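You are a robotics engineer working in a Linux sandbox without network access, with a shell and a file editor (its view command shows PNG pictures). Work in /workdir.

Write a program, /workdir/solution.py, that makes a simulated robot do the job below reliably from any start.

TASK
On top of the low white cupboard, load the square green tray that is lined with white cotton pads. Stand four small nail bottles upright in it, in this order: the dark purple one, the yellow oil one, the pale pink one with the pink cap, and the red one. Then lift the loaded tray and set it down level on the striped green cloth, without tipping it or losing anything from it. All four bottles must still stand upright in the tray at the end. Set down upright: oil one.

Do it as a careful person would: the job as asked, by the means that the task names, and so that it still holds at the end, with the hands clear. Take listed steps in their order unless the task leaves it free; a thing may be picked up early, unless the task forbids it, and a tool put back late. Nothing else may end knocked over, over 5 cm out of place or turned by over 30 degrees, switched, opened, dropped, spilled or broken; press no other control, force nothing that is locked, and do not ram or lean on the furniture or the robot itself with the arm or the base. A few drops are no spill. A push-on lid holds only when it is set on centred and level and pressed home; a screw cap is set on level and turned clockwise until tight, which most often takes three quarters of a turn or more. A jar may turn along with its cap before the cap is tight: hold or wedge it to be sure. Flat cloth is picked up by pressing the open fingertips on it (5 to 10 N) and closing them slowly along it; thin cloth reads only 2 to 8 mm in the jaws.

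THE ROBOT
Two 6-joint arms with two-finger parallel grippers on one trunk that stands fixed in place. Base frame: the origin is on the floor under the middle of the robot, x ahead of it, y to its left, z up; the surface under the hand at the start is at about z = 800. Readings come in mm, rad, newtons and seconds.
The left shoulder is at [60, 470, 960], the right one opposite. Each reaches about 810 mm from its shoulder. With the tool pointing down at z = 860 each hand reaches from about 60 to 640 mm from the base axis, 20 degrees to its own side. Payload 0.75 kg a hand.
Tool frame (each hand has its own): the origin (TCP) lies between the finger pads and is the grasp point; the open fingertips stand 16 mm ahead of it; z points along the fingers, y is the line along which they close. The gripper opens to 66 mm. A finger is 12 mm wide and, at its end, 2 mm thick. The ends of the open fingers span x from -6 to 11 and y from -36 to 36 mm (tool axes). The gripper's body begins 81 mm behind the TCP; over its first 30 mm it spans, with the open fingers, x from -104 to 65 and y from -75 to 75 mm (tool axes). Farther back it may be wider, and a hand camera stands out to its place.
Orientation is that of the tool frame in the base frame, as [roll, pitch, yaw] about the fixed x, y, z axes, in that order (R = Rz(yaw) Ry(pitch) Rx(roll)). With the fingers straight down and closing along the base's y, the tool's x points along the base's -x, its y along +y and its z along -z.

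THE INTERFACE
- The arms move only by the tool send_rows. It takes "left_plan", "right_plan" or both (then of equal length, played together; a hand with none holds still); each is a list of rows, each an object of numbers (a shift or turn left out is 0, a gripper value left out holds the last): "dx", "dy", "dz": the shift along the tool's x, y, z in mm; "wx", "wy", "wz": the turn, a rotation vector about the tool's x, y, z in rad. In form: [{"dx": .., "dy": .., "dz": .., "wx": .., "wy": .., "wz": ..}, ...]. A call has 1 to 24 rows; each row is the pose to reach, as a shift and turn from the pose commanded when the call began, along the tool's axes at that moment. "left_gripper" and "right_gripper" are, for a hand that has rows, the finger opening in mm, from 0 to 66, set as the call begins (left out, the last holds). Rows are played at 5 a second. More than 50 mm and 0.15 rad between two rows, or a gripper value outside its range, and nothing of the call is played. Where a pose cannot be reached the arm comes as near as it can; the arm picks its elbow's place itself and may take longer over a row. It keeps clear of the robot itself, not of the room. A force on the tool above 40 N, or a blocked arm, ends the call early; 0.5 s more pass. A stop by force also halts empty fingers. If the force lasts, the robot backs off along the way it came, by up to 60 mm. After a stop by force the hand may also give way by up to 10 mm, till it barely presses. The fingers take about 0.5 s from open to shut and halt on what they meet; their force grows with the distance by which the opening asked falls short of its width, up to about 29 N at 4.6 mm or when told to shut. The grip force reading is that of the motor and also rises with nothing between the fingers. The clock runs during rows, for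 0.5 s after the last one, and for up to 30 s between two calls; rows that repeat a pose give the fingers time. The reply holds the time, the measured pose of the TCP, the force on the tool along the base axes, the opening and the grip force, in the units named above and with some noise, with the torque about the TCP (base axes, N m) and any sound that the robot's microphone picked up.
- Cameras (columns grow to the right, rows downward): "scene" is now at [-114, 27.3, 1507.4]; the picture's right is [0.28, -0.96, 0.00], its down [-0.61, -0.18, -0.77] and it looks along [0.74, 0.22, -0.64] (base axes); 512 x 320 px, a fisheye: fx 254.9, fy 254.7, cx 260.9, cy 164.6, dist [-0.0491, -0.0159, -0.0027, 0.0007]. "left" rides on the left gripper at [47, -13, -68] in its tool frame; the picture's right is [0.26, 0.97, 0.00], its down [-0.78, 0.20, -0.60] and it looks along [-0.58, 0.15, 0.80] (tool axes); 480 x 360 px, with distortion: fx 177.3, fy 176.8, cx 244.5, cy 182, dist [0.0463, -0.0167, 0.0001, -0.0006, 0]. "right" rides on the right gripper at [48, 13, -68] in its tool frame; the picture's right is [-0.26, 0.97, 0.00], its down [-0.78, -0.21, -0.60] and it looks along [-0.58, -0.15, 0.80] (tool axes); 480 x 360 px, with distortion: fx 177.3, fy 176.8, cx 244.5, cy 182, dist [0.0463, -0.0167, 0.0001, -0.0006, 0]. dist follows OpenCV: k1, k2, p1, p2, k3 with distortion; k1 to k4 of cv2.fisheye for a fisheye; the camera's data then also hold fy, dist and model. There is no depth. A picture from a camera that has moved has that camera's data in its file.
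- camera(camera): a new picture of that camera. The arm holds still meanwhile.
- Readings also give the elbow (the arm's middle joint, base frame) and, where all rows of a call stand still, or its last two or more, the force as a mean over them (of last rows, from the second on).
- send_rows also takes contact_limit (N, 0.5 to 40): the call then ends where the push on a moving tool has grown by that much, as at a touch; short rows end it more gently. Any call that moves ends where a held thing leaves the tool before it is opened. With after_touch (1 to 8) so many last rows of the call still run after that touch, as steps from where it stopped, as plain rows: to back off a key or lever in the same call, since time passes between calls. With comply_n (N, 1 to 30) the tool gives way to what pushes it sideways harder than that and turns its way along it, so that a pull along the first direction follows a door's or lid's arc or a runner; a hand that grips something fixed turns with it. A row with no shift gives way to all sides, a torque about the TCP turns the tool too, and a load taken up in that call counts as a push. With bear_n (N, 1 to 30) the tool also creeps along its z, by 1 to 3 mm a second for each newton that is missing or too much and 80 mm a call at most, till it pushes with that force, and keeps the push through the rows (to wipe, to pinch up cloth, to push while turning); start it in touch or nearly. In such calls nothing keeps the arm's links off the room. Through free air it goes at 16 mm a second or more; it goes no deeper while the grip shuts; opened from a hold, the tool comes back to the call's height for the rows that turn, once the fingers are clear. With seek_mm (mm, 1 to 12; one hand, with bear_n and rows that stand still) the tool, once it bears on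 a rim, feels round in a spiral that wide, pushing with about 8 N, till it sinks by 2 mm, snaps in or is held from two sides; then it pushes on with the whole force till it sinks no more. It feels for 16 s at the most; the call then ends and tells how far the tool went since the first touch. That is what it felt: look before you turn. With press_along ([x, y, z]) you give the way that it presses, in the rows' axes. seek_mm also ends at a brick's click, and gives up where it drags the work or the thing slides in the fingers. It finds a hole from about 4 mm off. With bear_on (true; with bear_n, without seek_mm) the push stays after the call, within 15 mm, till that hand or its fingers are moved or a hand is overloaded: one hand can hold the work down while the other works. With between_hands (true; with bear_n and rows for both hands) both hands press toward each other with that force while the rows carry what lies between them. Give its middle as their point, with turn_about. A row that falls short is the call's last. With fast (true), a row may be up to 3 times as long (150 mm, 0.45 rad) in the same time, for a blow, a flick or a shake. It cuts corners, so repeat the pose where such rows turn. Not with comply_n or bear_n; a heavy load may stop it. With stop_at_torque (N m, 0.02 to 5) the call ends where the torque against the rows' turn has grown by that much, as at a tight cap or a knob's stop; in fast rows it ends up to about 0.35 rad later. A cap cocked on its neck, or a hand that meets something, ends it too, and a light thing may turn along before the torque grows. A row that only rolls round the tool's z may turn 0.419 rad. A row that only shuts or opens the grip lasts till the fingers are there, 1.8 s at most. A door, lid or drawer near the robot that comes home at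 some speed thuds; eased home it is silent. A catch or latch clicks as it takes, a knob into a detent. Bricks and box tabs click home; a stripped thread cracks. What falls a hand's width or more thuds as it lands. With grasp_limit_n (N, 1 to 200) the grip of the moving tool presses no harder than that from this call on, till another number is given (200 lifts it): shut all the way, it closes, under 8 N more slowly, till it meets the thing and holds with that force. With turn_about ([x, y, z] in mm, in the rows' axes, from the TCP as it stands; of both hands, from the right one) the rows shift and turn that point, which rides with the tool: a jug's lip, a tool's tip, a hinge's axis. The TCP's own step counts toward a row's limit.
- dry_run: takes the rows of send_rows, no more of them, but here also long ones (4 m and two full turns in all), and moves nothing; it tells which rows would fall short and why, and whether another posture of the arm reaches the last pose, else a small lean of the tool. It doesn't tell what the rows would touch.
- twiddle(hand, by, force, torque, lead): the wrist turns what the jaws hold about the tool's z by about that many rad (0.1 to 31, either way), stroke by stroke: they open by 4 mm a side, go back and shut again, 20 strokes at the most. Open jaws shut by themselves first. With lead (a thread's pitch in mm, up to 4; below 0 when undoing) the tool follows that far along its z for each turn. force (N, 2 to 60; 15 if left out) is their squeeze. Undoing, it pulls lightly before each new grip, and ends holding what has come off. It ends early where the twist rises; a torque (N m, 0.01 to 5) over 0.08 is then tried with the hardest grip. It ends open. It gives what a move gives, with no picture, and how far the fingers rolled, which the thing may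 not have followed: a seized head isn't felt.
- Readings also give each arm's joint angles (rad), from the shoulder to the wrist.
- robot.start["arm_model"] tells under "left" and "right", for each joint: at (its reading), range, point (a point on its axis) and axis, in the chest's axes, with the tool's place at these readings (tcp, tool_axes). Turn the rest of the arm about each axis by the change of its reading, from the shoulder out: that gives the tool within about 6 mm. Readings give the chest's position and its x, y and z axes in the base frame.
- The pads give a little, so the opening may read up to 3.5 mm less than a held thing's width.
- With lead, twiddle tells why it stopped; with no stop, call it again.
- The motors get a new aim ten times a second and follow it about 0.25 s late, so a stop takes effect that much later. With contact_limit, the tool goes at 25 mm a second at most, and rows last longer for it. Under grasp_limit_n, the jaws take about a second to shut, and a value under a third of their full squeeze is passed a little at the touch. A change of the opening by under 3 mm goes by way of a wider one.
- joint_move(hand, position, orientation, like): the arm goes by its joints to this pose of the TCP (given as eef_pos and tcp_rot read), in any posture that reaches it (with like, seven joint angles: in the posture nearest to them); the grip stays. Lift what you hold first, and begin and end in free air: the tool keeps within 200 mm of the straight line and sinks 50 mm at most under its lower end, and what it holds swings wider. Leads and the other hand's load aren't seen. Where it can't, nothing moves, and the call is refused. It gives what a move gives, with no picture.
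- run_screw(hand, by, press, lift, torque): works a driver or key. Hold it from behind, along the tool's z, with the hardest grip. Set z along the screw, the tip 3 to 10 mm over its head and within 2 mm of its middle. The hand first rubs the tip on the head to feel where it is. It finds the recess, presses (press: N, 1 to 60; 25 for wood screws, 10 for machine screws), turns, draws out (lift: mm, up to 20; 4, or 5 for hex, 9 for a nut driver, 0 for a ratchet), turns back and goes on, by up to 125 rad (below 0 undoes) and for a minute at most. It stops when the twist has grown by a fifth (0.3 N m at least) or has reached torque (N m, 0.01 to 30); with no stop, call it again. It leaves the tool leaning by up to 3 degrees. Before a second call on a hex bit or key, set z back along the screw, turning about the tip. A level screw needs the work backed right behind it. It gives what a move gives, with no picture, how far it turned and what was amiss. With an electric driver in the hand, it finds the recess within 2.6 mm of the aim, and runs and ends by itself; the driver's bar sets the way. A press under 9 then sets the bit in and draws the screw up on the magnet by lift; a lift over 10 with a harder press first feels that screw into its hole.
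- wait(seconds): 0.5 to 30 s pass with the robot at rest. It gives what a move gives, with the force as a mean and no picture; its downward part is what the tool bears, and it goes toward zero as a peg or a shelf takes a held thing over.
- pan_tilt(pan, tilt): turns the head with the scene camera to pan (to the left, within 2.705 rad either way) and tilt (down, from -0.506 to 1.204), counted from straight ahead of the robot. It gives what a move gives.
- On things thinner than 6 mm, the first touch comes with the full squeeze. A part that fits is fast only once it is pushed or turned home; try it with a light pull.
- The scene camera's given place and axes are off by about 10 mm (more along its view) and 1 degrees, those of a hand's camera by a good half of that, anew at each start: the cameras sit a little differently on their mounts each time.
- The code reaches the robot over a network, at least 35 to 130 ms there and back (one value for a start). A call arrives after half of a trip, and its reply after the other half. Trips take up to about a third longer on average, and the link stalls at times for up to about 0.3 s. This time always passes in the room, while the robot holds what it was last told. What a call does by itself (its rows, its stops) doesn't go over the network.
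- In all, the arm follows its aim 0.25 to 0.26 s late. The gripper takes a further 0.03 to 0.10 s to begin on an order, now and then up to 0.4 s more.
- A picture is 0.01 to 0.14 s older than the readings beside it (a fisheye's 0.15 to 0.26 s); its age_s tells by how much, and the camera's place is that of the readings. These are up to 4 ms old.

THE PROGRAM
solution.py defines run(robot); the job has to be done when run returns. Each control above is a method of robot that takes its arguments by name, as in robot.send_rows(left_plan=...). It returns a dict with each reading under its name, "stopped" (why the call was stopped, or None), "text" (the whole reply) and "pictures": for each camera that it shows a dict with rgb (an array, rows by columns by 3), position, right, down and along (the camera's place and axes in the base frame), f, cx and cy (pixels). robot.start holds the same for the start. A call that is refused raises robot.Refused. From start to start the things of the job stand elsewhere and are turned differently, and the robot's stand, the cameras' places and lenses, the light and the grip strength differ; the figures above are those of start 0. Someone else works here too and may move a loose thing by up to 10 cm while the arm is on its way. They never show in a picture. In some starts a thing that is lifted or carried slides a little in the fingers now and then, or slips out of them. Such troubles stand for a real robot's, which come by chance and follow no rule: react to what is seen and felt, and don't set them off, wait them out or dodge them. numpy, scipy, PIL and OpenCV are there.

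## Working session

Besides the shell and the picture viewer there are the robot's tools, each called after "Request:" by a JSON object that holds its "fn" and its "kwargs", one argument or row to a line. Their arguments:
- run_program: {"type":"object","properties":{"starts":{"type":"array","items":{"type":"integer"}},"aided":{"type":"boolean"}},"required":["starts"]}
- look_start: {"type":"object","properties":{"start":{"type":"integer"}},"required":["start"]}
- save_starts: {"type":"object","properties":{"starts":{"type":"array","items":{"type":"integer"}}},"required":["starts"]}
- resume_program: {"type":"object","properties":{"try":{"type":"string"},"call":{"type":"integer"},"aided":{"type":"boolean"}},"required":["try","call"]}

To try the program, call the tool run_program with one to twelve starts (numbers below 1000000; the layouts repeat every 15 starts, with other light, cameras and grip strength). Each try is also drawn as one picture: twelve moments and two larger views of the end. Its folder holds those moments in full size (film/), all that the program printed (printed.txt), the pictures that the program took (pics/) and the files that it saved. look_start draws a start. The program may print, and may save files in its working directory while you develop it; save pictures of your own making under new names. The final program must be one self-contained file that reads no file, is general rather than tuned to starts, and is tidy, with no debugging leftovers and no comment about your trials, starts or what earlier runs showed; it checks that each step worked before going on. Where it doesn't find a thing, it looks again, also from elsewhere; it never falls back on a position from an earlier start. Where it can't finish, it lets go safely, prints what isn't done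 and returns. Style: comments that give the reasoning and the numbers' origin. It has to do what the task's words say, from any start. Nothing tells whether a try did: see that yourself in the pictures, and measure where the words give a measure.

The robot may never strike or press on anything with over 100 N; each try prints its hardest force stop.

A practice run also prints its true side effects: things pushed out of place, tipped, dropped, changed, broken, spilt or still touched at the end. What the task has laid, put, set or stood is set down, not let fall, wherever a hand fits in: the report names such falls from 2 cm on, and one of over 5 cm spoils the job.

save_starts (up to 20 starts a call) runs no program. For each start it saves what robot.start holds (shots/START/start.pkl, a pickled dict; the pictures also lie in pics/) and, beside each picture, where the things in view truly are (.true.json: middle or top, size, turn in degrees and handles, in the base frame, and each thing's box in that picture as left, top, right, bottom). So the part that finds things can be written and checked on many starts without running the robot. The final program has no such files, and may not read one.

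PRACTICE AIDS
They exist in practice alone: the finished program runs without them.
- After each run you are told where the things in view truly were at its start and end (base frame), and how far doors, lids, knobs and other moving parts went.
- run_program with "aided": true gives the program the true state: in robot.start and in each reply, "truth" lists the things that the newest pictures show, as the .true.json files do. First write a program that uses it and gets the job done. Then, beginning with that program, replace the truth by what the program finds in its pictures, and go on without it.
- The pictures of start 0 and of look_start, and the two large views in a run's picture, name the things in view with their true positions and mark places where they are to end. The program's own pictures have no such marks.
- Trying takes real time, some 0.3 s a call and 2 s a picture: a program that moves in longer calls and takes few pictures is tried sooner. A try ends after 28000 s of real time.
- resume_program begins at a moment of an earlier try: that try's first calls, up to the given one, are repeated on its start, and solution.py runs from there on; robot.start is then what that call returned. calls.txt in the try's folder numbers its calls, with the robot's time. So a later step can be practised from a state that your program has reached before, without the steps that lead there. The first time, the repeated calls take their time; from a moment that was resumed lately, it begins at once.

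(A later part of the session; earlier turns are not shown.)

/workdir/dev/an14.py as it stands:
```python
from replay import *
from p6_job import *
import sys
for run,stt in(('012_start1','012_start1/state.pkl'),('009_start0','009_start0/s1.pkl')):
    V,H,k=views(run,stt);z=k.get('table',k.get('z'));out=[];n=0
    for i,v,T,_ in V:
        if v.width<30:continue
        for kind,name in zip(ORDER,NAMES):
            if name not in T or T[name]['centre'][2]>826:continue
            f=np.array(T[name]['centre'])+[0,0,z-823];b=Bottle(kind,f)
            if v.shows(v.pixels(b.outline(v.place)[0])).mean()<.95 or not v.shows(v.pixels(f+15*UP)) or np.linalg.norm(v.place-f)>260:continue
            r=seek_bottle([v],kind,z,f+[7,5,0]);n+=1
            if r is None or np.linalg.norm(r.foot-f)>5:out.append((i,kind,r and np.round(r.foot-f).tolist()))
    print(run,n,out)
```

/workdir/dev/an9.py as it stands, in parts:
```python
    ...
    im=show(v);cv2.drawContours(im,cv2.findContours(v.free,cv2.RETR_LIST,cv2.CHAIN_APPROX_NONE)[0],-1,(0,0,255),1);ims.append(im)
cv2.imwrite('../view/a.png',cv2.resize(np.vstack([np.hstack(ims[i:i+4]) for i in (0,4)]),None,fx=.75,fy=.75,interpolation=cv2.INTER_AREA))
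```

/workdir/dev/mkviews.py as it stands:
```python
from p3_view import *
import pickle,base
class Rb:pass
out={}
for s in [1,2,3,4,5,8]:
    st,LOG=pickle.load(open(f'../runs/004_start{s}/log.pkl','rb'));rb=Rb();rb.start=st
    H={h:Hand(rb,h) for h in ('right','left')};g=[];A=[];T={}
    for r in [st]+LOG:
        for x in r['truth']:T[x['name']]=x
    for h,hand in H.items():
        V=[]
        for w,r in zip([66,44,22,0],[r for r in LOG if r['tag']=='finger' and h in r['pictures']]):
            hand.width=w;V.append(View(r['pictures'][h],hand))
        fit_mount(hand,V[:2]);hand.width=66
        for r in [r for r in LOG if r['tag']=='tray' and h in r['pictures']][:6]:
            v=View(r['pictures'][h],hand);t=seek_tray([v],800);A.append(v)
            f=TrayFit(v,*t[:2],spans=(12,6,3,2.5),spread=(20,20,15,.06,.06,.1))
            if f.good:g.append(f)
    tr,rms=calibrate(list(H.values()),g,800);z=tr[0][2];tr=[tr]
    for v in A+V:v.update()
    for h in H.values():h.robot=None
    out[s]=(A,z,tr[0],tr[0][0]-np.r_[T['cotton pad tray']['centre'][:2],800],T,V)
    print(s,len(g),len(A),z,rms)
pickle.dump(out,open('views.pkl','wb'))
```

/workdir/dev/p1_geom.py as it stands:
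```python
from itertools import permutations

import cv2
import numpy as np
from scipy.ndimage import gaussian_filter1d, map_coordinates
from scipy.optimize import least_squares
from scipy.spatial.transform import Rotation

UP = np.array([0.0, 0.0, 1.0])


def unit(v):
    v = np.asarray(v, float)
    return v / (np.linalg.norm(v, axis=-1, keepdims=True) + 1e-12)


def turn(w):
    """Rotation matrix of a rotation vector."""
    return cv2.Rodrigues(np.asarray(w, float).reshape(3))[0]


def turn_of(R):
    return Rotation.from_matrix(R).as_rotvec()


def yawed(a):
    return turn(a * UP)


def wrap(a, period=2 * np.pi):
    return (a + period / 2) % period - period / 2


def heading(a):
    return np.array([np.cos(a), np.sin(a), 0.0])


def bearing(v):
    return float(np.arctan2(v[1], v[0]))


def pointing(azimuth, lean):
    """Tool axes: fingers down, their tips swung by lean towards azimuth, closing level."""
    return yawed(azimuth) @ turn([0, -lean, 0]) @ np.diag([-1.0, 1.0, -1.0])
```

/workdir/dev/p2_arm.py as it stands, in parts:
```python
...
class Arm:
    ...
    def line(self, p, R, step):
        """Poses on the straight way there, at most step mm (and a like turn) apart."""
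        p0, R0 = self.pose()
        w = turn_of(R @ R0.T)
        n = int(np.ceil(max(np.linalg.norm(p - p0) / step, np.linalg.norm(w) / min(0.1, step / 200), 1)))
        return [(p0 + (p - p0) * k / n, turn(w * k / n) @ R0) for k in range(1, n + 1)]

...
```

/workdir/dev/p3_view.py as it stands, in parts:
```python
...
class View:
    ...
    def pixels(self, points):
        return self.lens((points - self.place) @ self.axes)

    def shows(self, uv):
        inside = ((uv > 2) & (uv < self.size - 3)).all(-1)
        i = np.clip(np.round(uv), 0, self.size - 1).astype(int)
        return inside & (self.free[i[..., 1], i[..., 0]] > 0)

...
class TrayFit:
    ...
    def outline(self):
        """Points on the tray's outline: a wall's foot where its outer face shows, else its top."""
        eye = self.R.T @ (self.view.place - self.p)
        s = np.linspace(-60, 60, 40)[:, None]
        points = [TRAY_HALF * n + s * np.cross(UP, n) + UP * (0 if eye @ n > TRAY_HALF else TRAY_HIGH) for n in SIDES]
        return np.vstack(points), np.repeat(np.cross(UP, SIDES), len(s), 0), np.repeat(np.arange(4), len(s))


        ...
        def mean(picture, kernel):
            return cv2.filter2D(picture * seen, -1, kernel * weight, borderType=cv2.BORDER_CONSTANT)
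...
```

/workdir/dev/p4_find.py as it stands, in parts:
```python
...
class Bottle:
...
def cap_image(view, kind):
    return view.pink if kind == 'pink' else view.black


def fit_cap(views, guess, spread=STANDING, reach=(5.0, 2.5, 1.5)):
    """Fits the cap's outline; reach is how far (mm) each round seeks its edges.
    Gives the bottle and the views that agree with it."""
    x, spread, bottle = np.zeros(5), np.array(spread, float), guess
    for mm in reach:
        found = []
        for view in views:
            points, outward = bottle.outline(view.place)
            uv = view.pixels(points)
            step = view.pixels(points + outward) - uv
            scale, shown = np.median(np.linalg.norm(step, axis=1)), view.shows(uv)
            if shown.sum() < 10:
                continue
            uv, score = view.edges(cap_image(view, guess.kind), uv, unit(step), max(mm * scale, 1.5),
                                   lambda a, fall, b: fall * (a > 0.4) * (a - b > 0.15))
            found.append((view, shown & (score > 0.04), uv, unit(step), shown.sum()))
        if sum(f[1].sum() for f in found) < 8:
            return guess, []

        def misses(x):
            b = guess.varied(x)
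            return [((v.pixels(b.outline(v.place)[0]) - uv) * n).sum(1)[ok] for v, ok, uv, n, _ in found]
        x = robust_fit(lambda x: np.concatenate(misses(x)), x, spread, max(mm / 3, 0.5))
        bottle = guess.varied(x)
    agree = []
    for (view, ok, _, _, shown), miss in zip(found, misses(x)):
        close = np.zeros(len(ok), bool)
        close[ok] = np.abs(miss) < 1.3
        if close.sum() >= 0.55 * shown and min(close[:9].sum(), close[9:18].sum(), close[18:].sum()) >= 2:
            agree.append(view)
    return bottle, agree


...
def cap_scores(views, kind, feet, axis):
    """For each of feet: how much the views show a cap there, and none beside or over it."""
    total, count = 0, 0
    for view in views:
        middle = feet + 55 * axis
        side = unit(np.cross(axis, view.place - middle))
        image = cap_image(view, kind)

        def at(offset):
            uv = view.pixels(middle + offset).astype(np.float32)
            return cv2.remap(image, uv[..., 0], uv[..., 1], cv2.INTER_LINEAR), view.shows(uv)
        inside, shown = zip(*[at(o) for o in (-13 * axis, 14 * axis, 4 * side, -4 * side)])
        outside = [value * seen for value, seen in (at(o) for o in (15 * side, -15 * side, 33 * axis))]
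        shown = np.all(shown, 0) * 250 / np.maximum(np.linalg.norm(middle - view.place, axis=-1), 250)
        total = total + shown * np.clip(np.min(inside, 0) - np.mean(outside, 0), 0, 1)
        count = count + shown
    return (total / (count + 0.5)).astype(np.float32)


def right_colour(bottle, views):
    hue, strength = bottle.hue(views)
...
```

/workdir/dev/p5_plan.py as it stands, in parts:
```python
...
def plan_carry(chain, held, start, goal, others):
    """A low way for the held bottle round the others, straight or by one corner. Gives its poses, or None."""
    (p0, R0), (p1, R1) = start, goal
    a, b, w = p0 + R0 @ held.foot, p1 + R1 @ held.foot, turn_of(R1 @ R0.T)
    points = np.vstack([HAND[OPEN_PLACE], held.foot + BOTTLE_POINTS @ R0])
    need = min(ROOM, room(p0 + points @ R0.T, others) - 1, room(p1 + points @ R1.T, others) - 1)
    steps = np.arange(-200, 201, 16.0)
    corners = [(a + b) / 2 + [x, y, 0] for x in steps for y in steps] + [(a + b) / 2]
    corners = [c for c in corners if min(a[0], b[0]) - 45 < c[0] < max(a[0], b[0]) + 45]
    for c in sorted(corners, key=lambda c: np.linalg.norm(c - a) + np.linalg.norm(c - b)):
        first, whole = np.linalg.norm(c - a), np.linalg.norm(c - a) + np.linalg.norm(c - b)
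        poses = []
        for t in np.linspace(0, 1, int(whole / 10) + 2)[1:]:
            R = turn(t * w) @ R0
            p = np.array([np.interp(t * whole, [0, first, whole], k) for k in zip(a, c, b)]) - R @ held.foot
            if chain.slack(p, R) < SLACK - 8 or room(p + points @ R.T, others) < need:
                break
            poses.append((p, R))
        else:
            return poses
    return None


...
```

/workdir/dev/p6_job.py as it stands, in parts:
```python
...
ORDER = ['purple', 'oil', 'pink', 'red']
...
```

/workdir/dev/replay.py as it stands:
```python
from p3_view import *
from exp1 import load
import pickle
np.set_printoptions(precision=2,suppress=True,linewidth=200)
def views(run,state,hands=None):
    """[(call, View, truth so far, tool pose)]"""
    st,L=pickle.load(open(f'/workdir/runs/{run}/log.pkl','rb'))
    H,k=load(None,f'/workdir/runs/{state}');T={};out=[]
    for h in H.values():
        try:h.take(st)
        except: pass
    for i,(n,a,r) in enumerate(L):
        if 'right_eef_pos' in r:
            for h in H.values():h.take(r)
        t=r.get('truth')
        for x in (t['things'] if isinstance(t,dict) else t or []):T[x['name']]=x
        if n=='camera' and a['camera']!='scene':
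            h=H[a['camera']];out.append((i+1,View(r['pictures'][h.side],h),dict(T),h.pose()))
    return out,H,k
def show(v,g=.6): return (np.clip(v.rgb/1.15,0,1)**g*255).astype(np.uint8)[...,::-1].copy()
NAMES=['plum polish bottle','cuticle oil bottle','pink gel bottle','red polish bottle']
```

View /workdir/view/a.png

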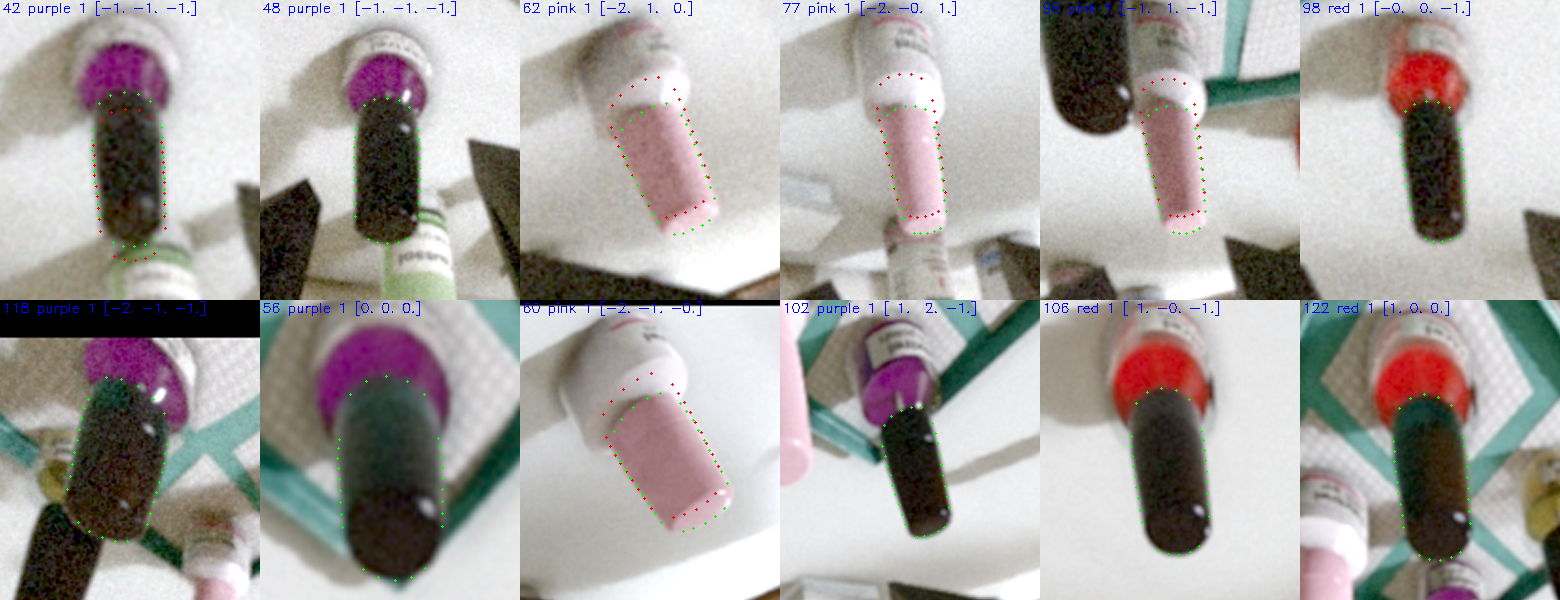

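```bash
cd /workdir/dev; python - <<'EOF'
p='p4_find.py';s=open(p).read()
a=s.index("        middle = feet + 55 * axis");b=s.index("        count = count + shown")
s=s[:a]+'''        middle = feet + 55 * axis
        sight = unit(view.place - middle)
        side = unit(np.cross(axis, sight))
        up = np.cross(sight, side)
        # Half the cap's length as seen: its ends are discs, which add to it when seen from above.
        half = 19.8 * (up @ axis)[..., None] * up + 8 * np.abs(sight @ axis)[..., None] * up
        image = cap_image(view, kind)

        def at(offset):
            uv = view.pixels(middle + offset).astype(np.float32)
            return cv2.remap(image, uv[..., 0], uv[..., 1], cv2.INTER_LINEAR), view.shows(uv)
        inside, shown = zip(*[at(o) for o in (half - 4 * up, 4 * up - half, 5 * side, -5 * side)])
        outside = [value * seen for value, seen in (at(o) for o in (half + 4 * up, -4 * up - half, 14 * side, -14 * side))]
        shown = np.all(shown, 0) * 250 / np.maximum(np.linalg.norm(middle - view.place, axis=-1), 250)
        total = total + shown * np.clip((np.min(inside, 0) + np.mean(inside, 0)) / 2 - np.mean(outside, 0), 0, 1)
'''+s[b:]
s=s.replace("""        if close.sum() >= 0.55 * shown and min(close[:9].sum(), close[9:18].sum(), close[18:].sum()) >= 2:""",
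"""        parts = np.add.reduceat([close, shown], [0, 9, 18, 23], axis=1, dtype=int)
        if close.sum() >= 0.6 * shown.sum() and (parts[0] >= np.minimum(parts[1] // 2, 2)).all() and close[18:].sum() >= 2:""").replace("uv, unit(step), shown.sum()))","uv, unit(step), shown))").replace("reach=(5.0, 2.5, 1.5)","reach=(6.0, 3.0, 1.5)")
s=s.replace("x, spread, max(mm / 3, 0.5))","x, spread, mm / 2)")
open(p,'w').write(s)
p='p2_arm.py';s=open(p).read()
s=s.replace("""        n = int(np.ceil(max(np.linalg.norm(p - p0) / step, np.linalg.norm(w) / min(0.1, step / 200), 1)))
        return [(p0 + (p - p0) * k / n, turn(w * k / n) @ R0) for k in range(1, n + 1)]""",
"""        return [(p0 + (p - p0) * t, turn(w * t) @ R0) for t in eased(max(np.linalg.norm(p - p0), 280 * np.linalg.norm(w)), step)]""")
open(p,'w').write(s)
p='p1_geom.py';s=open(p).read()
s+='''

def eased(length, step):
    """Fractions of a way that start and end gently, at most step apart."""
    n = int(np.ceil(length / step * np.pi / 2 + 1e-6))
    return (1 - np.cos(np.pi * np.arange(1, n + 1) / n)) / 2
'''
open(p,'w').write(s)
p='p5_plan.py';s=open(p).read()
s=s.replace("for t in np.linspace(0, 1, int(whole / 10) + 2)[1:]:","for t in eased(max(whole, 150 * np.linalg.norm(w)), 12):")
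open(p,'w').write(s)
EOF
python an14.py; python mkviews.py > /dev/null; python an10.py
```

```text
012_start1 28 [(75, 'red', None), (77, 'pink', None), (81, 'pink', None), (96, 'pink', None), (96, 'red', None), (98, 'pink', None), (118, 'oil', None)]
009_start0 17 [(122, 'purple', [4.0, 4.0, -2.0])]
1 pu [ 0.  -3.5 -0.3] 11 pu [ 1.7 -3.3 -1.5] 5 11----11-1-0
 oi [ 2.2 -2.2 -0.6] 11 oi [ 5.3 -0.8 -1.5] 6 1111110-0010
 pi [ 2.5 -0.3 -0.9] 6 pi [ 5.5  3.  -0.1] 4 1-14-1-00-00
 re [ 2.3  1.3 -1.4] 3 re [ 2.5  3.1 -0.1] 2 -11--10--00-
 [-3.9   0.78 -3.  ] 85.0 0.83528453 11.3
2 pu [ 1.2 -1.5 -0.2] 9 pu [ 0.7 -1.6 -0.6] 3 00--0-001111
 oi [ 1.6 -0.6 -0.3] 9 oi [ 1.7 -0.6  0.5] 5 1-11010000--
 pi [ 1.1  0.5 -1. ] 6 pi [2.2 2.3 1.3] 4 -112-10-0000
 re [ 0.5  0.8 -0.2] 7 re [ 0.8  2.6 -0.5] 4 00-10---00-0
 [ 1.19  0.45 -3.  ] 0.0 0.8522833 10.7
3 pu [ 0.6 -2.4  0.3] 11 pu [ 0.2 -2.4  0.1] 6 00-000111-1-
 oi [ 1.4 -1.4  0.8] 9 oi [ 1.7 -1.3  0.7] 6 011-110--0-1
 pi [1.9 0.8 0.4] 10 pi [2.7 1.5 0.5] 6 010111-10-00
 re [ 1.2  0.9 -0.5] 5 re [ 0.7  1.8 -0.3] 2 0------00--0
 [-1.67 -1.34 -3.  ] 85.0 0.86274666 11.4
4 pu [0.6 0.8 0.9] 7 pu [0.4 0.8 0.9] 2 --0-11-000-1
 oi [1.  1.5 0.2] 11 oi [0.3 1.  0.3] 5 000011-0-00-
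 pi [-0.1  2.2 -0.6] 7 pi [ 1.5  4.3 -1.1] 3 00-0-11-10-0
 re [-1.4  0.6 -1. ] 4 re [-1.2  1.8 -1.7] 2 --0-0-0----0
 [ 0.95  1.99 -3.  ] 0.0 0.8323991 11.6
5 pu [-0.3 -0.2  0.1] 9 pu [ 2.3  0.1 -0.9] 3 -00-000-00--
 oi [-0.1 -0.3  0.6] 11 oi [ 1.3  0.8 -0.3] 5 00-1-0000000
 pi [ 0.2 -0.4  0.5] 10 pi [ 1.2  1.9 -0.1] 5 0-121-0000--
 re [-0.3 -0.3  1. ] 3 re [-0.5  2.2 -1.2] 3 000--0-00--9
 [-0.81  0.53 -3.  ] 0.0 0.8869937 12.1
8 pu [0.9 0.2 0. ] 8 pu [ 0.6  0.2 -1.2] 4 0--0----1-01
 oi [ 1.5  0.6 -0.5] 11 oi [ 0.8  0.1 -0.2] 6 00000000--00
 pi [ 1.1  1.8 -1.2] 8 pi [ 1.9  2.5 -0.9] 5 00-000-0010-
 re [-0.8  1.1 -1.6] 5 re [ 0.   2.  -1.4] 2 ---0--0-00-0
 [ 1.35 -0.32 -3.  ] 0.0 0.83695453 11.8
```

```bash
cd /workdir/dev; cat > an15.py <<'EOF'
from replay import *
from p6_job import *
import sys
ims=[]
run=sys.argv[1];cases=eval(sys.argv[2])
V,H,k=views(run,run+'/state.pkl');z=k['table']
for i,v,T,_ in V:
    for c,n in cases:
        if c!=i:continue
        kind=ORDER[n];t=T[NAMES[n]];f=np.array(t['centre'])+[0,0,z-823];b=Bottle(kind,f)
        xs=np.arange(-40,41,3.);feet=f*[1,1,0]+np.stack(np.meshgrid(xs,xs,[z],indexing='ij'),-1)[:,:,0];sc=cap_scores([v],kind,feet,UP);r=Bottle(kind,feet.reshape(-1,3)[sc.argmax()])
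        r2,ag=fit_cap([v],r)
        u=v.pixels(f+45*UP);s=150/np.linalg.norm(v.pixels(f)-v.pixels(f+90*UP)).clip(45,200)*1.5
        M=np.array([[s,0,130-s*u[0]],[0,s,150-s*u[1]]]);col_=[]
        for src in(show(v),cv2.cvtColor((np.clip(cap_image(v,kind),0,1.25)*200).astype(np.uint8),8)):
            im=cv2.warpAffine(src,M,(260,300),flags=cv2.INTER_CUBIC)
            for bb,col in((r,(0,0,255)),(r2,(0,255,0))):
                for q in v.pixels(bb.outline(v.place)[0]):cv2.circle(im,tuple(np.round(M@np.r_[q,1]).astype(int).tolist()),1,col,-1)
            cv2.putText(im,f'{i} {kind} {len(ag)} {np.round(r2.foot-f)} {sc.max():.2f}',(2,12),0,.42,(255,100,0));col_.append(im)
        ims.append(np.vstack(col_))
cv2.imwrite('../view/a.png',np.hstack(ims))
EOF
python an15.py 012_start1 "[(75,3),(77,2),(81,2),(96,2),(96,3),(118,1)]"
```

```text
(no output)
```

View /workdir/view/a.png

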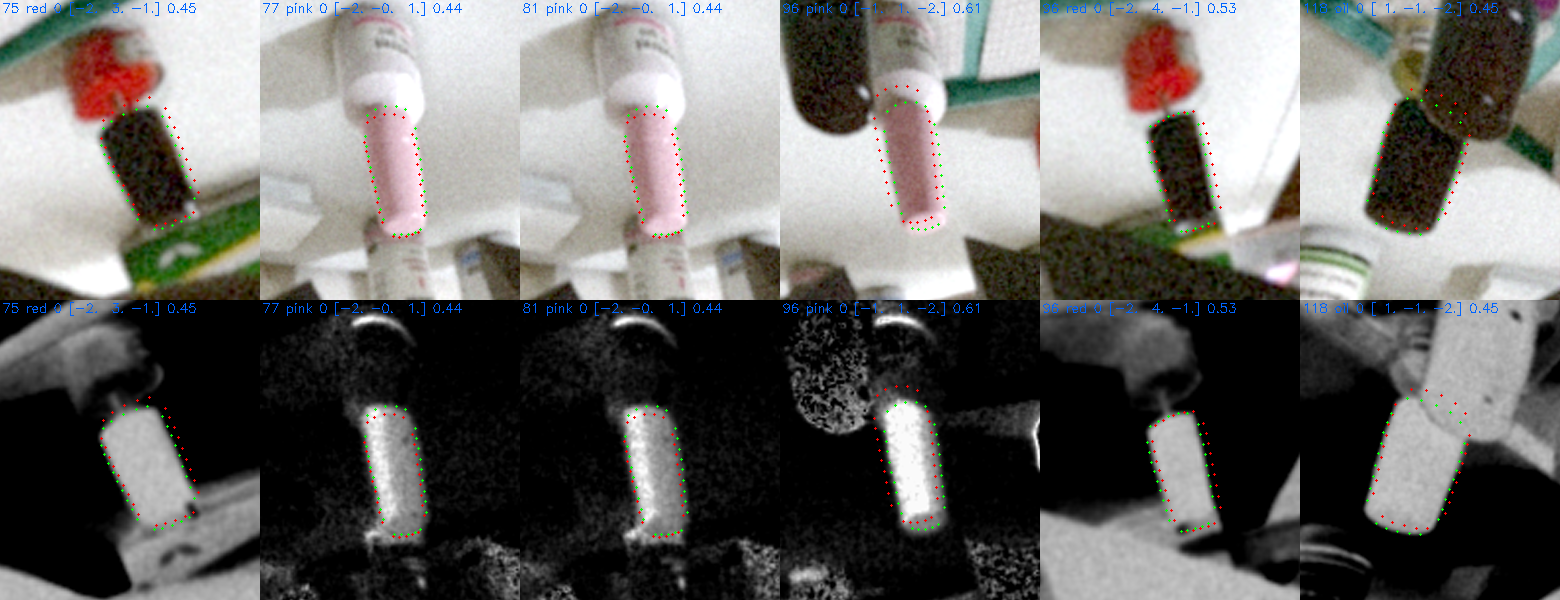

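```bash
cd /workdir; wc -l dev/p*.py; cat dev/p1_geom.py dev/p2_arm.py
```

```text
   50 dev/p1_geom.py
  173 dev/p2_arm.py
  310 dev/p3_view.py
  187 dev/p4_find.py
  136 dev/p5_plan.py
  304 dev/p6_job.py
   11 dev/plot.py
 1171 total
from itertools import permutations

import cv2
import numpy as np
from scipy.ndimage import gaussian_filter1d, map_coordinates
from scipy.optimize import least_squares
from scipy.spatial.transform import Rotation

UP = np.array([0.0, 0.0, 1.0])


def unit(v):
    v = np.asarray(v, float)
    return v / (np.linalg.norm(v, axis=-1, keepdims=True) + 1e-12)


def turn(w):
    """Rotation matrix of a rotation vector."""
    return cv2.Rodrigues(np.asarray(w, float).reshape(3))[0]


def turn_of(R):
    return Rotation.from_matrix(R).as_rotvec()


def yawed(a):
    return turn(a * UP)


def wrap(a, period=2 * np.pi):
    return (a + period / 2) % period - period / 2


def heading(a):
    return np.array([np.cos(a), np.sin(a), 0.0])


def bearing(v):
    return float(np.arctan2(v[1], v[0]))


def pointing(azimuth, lean):
    """Tool axes: fingers down, their tips swung by lean towards azimuth, closing level."""
    return yawed(azimuth) @ turn([0, -lean, 0]) @ np.diag([-1.0, 1.0, -1.0])


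def eased(length, step):
    """Fractions of a way that start and end gently, at most step apart."""
    n = int(np.ceil(length / step * np.pi / 2 + 1e-6))
    return (1 - np.cos(np.pi * np.arange(1, n + 1) / n)) / 2
from p1_geom import *
#--
JOINTS = [0, 1, 3, 4, 5, 6]     # the third of the seven readings is no joint


LAG = np.radians([[0, 0, 0.1, 0], [-0.7, -0.25, 1.1, 0.12], [0.05, 0, 0.35, 0], [0, 0, 0.2, 0], [-0.15, 0, 0.2, 0], [0, 0, 0.25, 0]])
LAG_SPREAD = np.radians(np.outer([0.05, 0.3, 0.2, 0.15, 0.15, 0.15], [1, 0.4, 0.8, 0.25]))
LAG_NOISE = np.radians(0.22)


class Mishap(Exception):
    """A step didn't work; it may be tried again."""


class Chain:
    """An arm's kinematics from robot.start['arm_model']."""

    def __init__(self, model, chest, axes):
        self.at = np.array(model['at'])[JOINTS]
        self.range = np.array(model['range'])[JOINTS]
        self.axes = unit(np.array(model['axis'])[JOINTS] @ axes)
        self.points = np.array(model['point'])[JOINTS] @ axes + chest
        self.tcp = np.array(model['tcp']) @ axes + chest
        self.tool = Rotation.from_matrix((np.array(model['tool_axes']) @ axes).T).as_matrix()
        self.shoulder = self.points[1]
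        self.hand_length = np.linalg.norm(self.tcp - self.points[4])
        self.full_reach = np.linalg.norm(self.points[2] - self.points[1]) + np.linalg.norm(self.points[4] - self.points[2])

    def frames(self, q):
        """The TCP's place and axes, and each joint's axis and point."""
        R, t = np.eye(3), np.zeros(3)
        axes, points = np.empty((6, 3)), np.empty((6, 3))
        for j in range(6):
            axes[j], points[j] = R @ self.axes[j], R @ self.points[j] + t
            R = R @ turn(self.axes[j] * (q[j] - self.at[j]))
            t = points[j] - R @ self.points[j]
        return R @ self.tcp + t, R @ self.tool, axes, points

    def pose(self, q):
        return self.frames(q)[:2]

    def jacobian(self, q):
        p, _, axes, points = self.frames(q)
        return np.vstack([np.cross(axes, p - points).T, axes.T])

    def solve(self, p, R, q):
        """Joint angles near q for this pose, or None."""
        q = np.array(q, float)
        for _ in range(60):
            now, axes_now, axes, points = self.frames(q)
            miss = np.r_[p - now, 200 * turn_of(R @ axes_now.T)]
            if miss @ miss < 1e-4:
                return q
            J = np.vstack([np.cross(axes, now - points).T, 200 * axes.T])
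            step = J.T @ np.linalg.solve(J @ J.T + 9 * np.eye(6), miss)
            q = np.clip(q + step * min(1.0, 0.3 / (np.abs(step).max() + 1e-12)), *self.range.T)
        return None

    def slack(self, p, R):
        """How far (mm) the wrist is from the stretched arm's."""
        return self.full_reach - np.linalg.norm(p - self.hand_length * R[:, 2] - self.shoulder)


class Arm:
    def __init__(self, robot, side):
        start = robot.start
        self.robot, self.side = robot, side
        self.chain = Chain(start['arm_model'][side], np.array(start['chest position']), np.array(start['chest axes']))
        self.q = self.chain.at.copy()
        self.offset = np.zeros(6)
        self.take(start)
        self.aim = self.q.copy()
        self.lag, self.lag_doubt = LAG.copy(), LAG_SPREAD[:, :, None] ** 2 * np.eye(4)

    def take(self, reply):
        s = self.side
        self.read_p = np.array(reply[s + '_eef_pos'], float)
        self.read_R = Rotation.from_euler('xyz', reply[s + '_tcp_rot']).as_matrix()
        joints = np.array(reply[s + '_joint angles'])[JOINTS]
        q = self.chain.solve(self.read_p, self.read_R, joints)
        self.q = joints if q is None else q
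        self.width = reply[s + '_grip_width']
        self.force = np.array(reply[s + '_force'])
        self.moment = np.array(reply[s + '_moment'])
        self.reply = reply

    def pose(self):
        return self.chain.pose(self.q + self.offset)

    def play(self, aims, grip=None, **options):
        p0, R0 = self.chain.pose(self.aim)
        rows = []
        for q in aims:
            p, R = self.chain.pose(q)
            rows.append(dict(zip(('dx', 'dy', 'dz', 'wx', 'wy', 'wz'), map(float, np.r_[R0.T @ (p - p0), turn_of(R0.T @ R)]))))
        if grip is not None:
            options[self.side + '_gripper'] = float(grip)
        reply = self.robot.send_rows(**{self.side + '_plan': rows}, **options)
        self.take(reply)
        self.aim = self.q.copy() if reply['stopped'] else np.array(aims[-1])
        return reply

    def reaches(self, p, R):
        azimuth = bearing(p - self.chain.shoulder)
        q = self.chain.solve(p, R, [azimuth, 0.3, 1.3, 0, 1.3, wrap(azimuth - bearing(np.cross(R[:, 1], UP)))])
        return q is not None and np.abs(q[:, None] - self.chain.range).min() > 0.06

    def line(self, p, R, step):
        """Poses on the straight way there, at most step mm (and a like turn) apart."""
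        p0, R0 = self.pose()
        w = turn_of(R @ R0.T)
        return [(p0 + (p - p0) * t, turn(w * t) @ R0) for t in eased(max(np.linalg.norm(p - p0), 280 * np.linalg.norm(w)), step)]

    def joints(self, poses):
        q, out = self.q + self.offset, []
        for p, R in poses:
            q = self.chain.solve(p, R, q)
            if q is None:
                raise Mishap('the %s arm cannot reach %s' % (self.side, np.round(p)))
            out.append(q - self.offset)
        return out

    def lag_terms(self, q, way):
        wrist = self.chain.frames(q)[3][4]
        out = np.full(6, (np.linalg.norm((wrist - self.chain.shoulder)[:2]) - 500) / 100)
        return np.stack([np.ones(6), out, way, way * out], 1)

    def lead(self, q, way):
        return (self.lag * self.lag_terms(q, way)).sum(1)

    def learn(self, q, way, lag, joints):
        terms = self.lag_terms(q, way)
        for j in joints:
            gain = self.lag_doubt[j] @ terms[j]
            gain /= terms[j] @ gain + LAG_NOISE ** 2
            self.lag[j] += gain * np.clip(lag[j] - self.lag[j] @ terms[j], -0.015, 0.015)
            self.lag_doubt[j] -= np.outer(gain, terms[j] @ self.lag_doubt[j])

    def follow(self, poses, grip=None, free=True, again=None, **options):
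        path = self.joints(poses)
        aims, before, first = [], self.q, self.q
        way = np.zeros(6)
        for q in path:
            way = np.where(np.abs(q - before) > np.radians(0.03), np.sign(q - before), way)
            if not aims:
                aims.append(before + self.lead(before, 0.85 * way))
            aims.append(q + self.lead(q, way))
            before = q
        if again is not None:
            aims[-1] += 0.8 * again * (again * way > 0)
        last = aims[-1]
        aims += [last, last, path[-1] + self.lead(path[-1], 0 * way)]
        while aims:
            part, aims = aims[:24], aims[24:]
            if self.play(part, grip, **options)['stopped']:
                raise Mishap('the %s arm was stopped: %s' % (self.side, self.reply['stopped']))
            grip = None
        if free:
            self.learn(self.q, way, last - self.q, np.flatnonzero((self.q - first) * way > np.radians(0.15)))
        short = last - self.q - self.lead(self.q, way)
        return short * (short * way > 0)

    def move(self, p, R=None, step=30.0, within=None, grip=None, free=True, way=None, **options):
        p = np.asarray(p, float)
        R = self.pose()[1] if R is None else R
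        short = self.follow(way or self.line(p, R, step), grip, free, **options)
        for _ in range(3):
            if within is None or np.linalg.norm(self.pose()[0] - p) < within:
                break
            short = self.follow(self.line(p, R, step), None, free, short, **options)

    def hold(self, rows=2, grip=None, **options):
        return self.play([self.aim] * rows, grip, **options)
```

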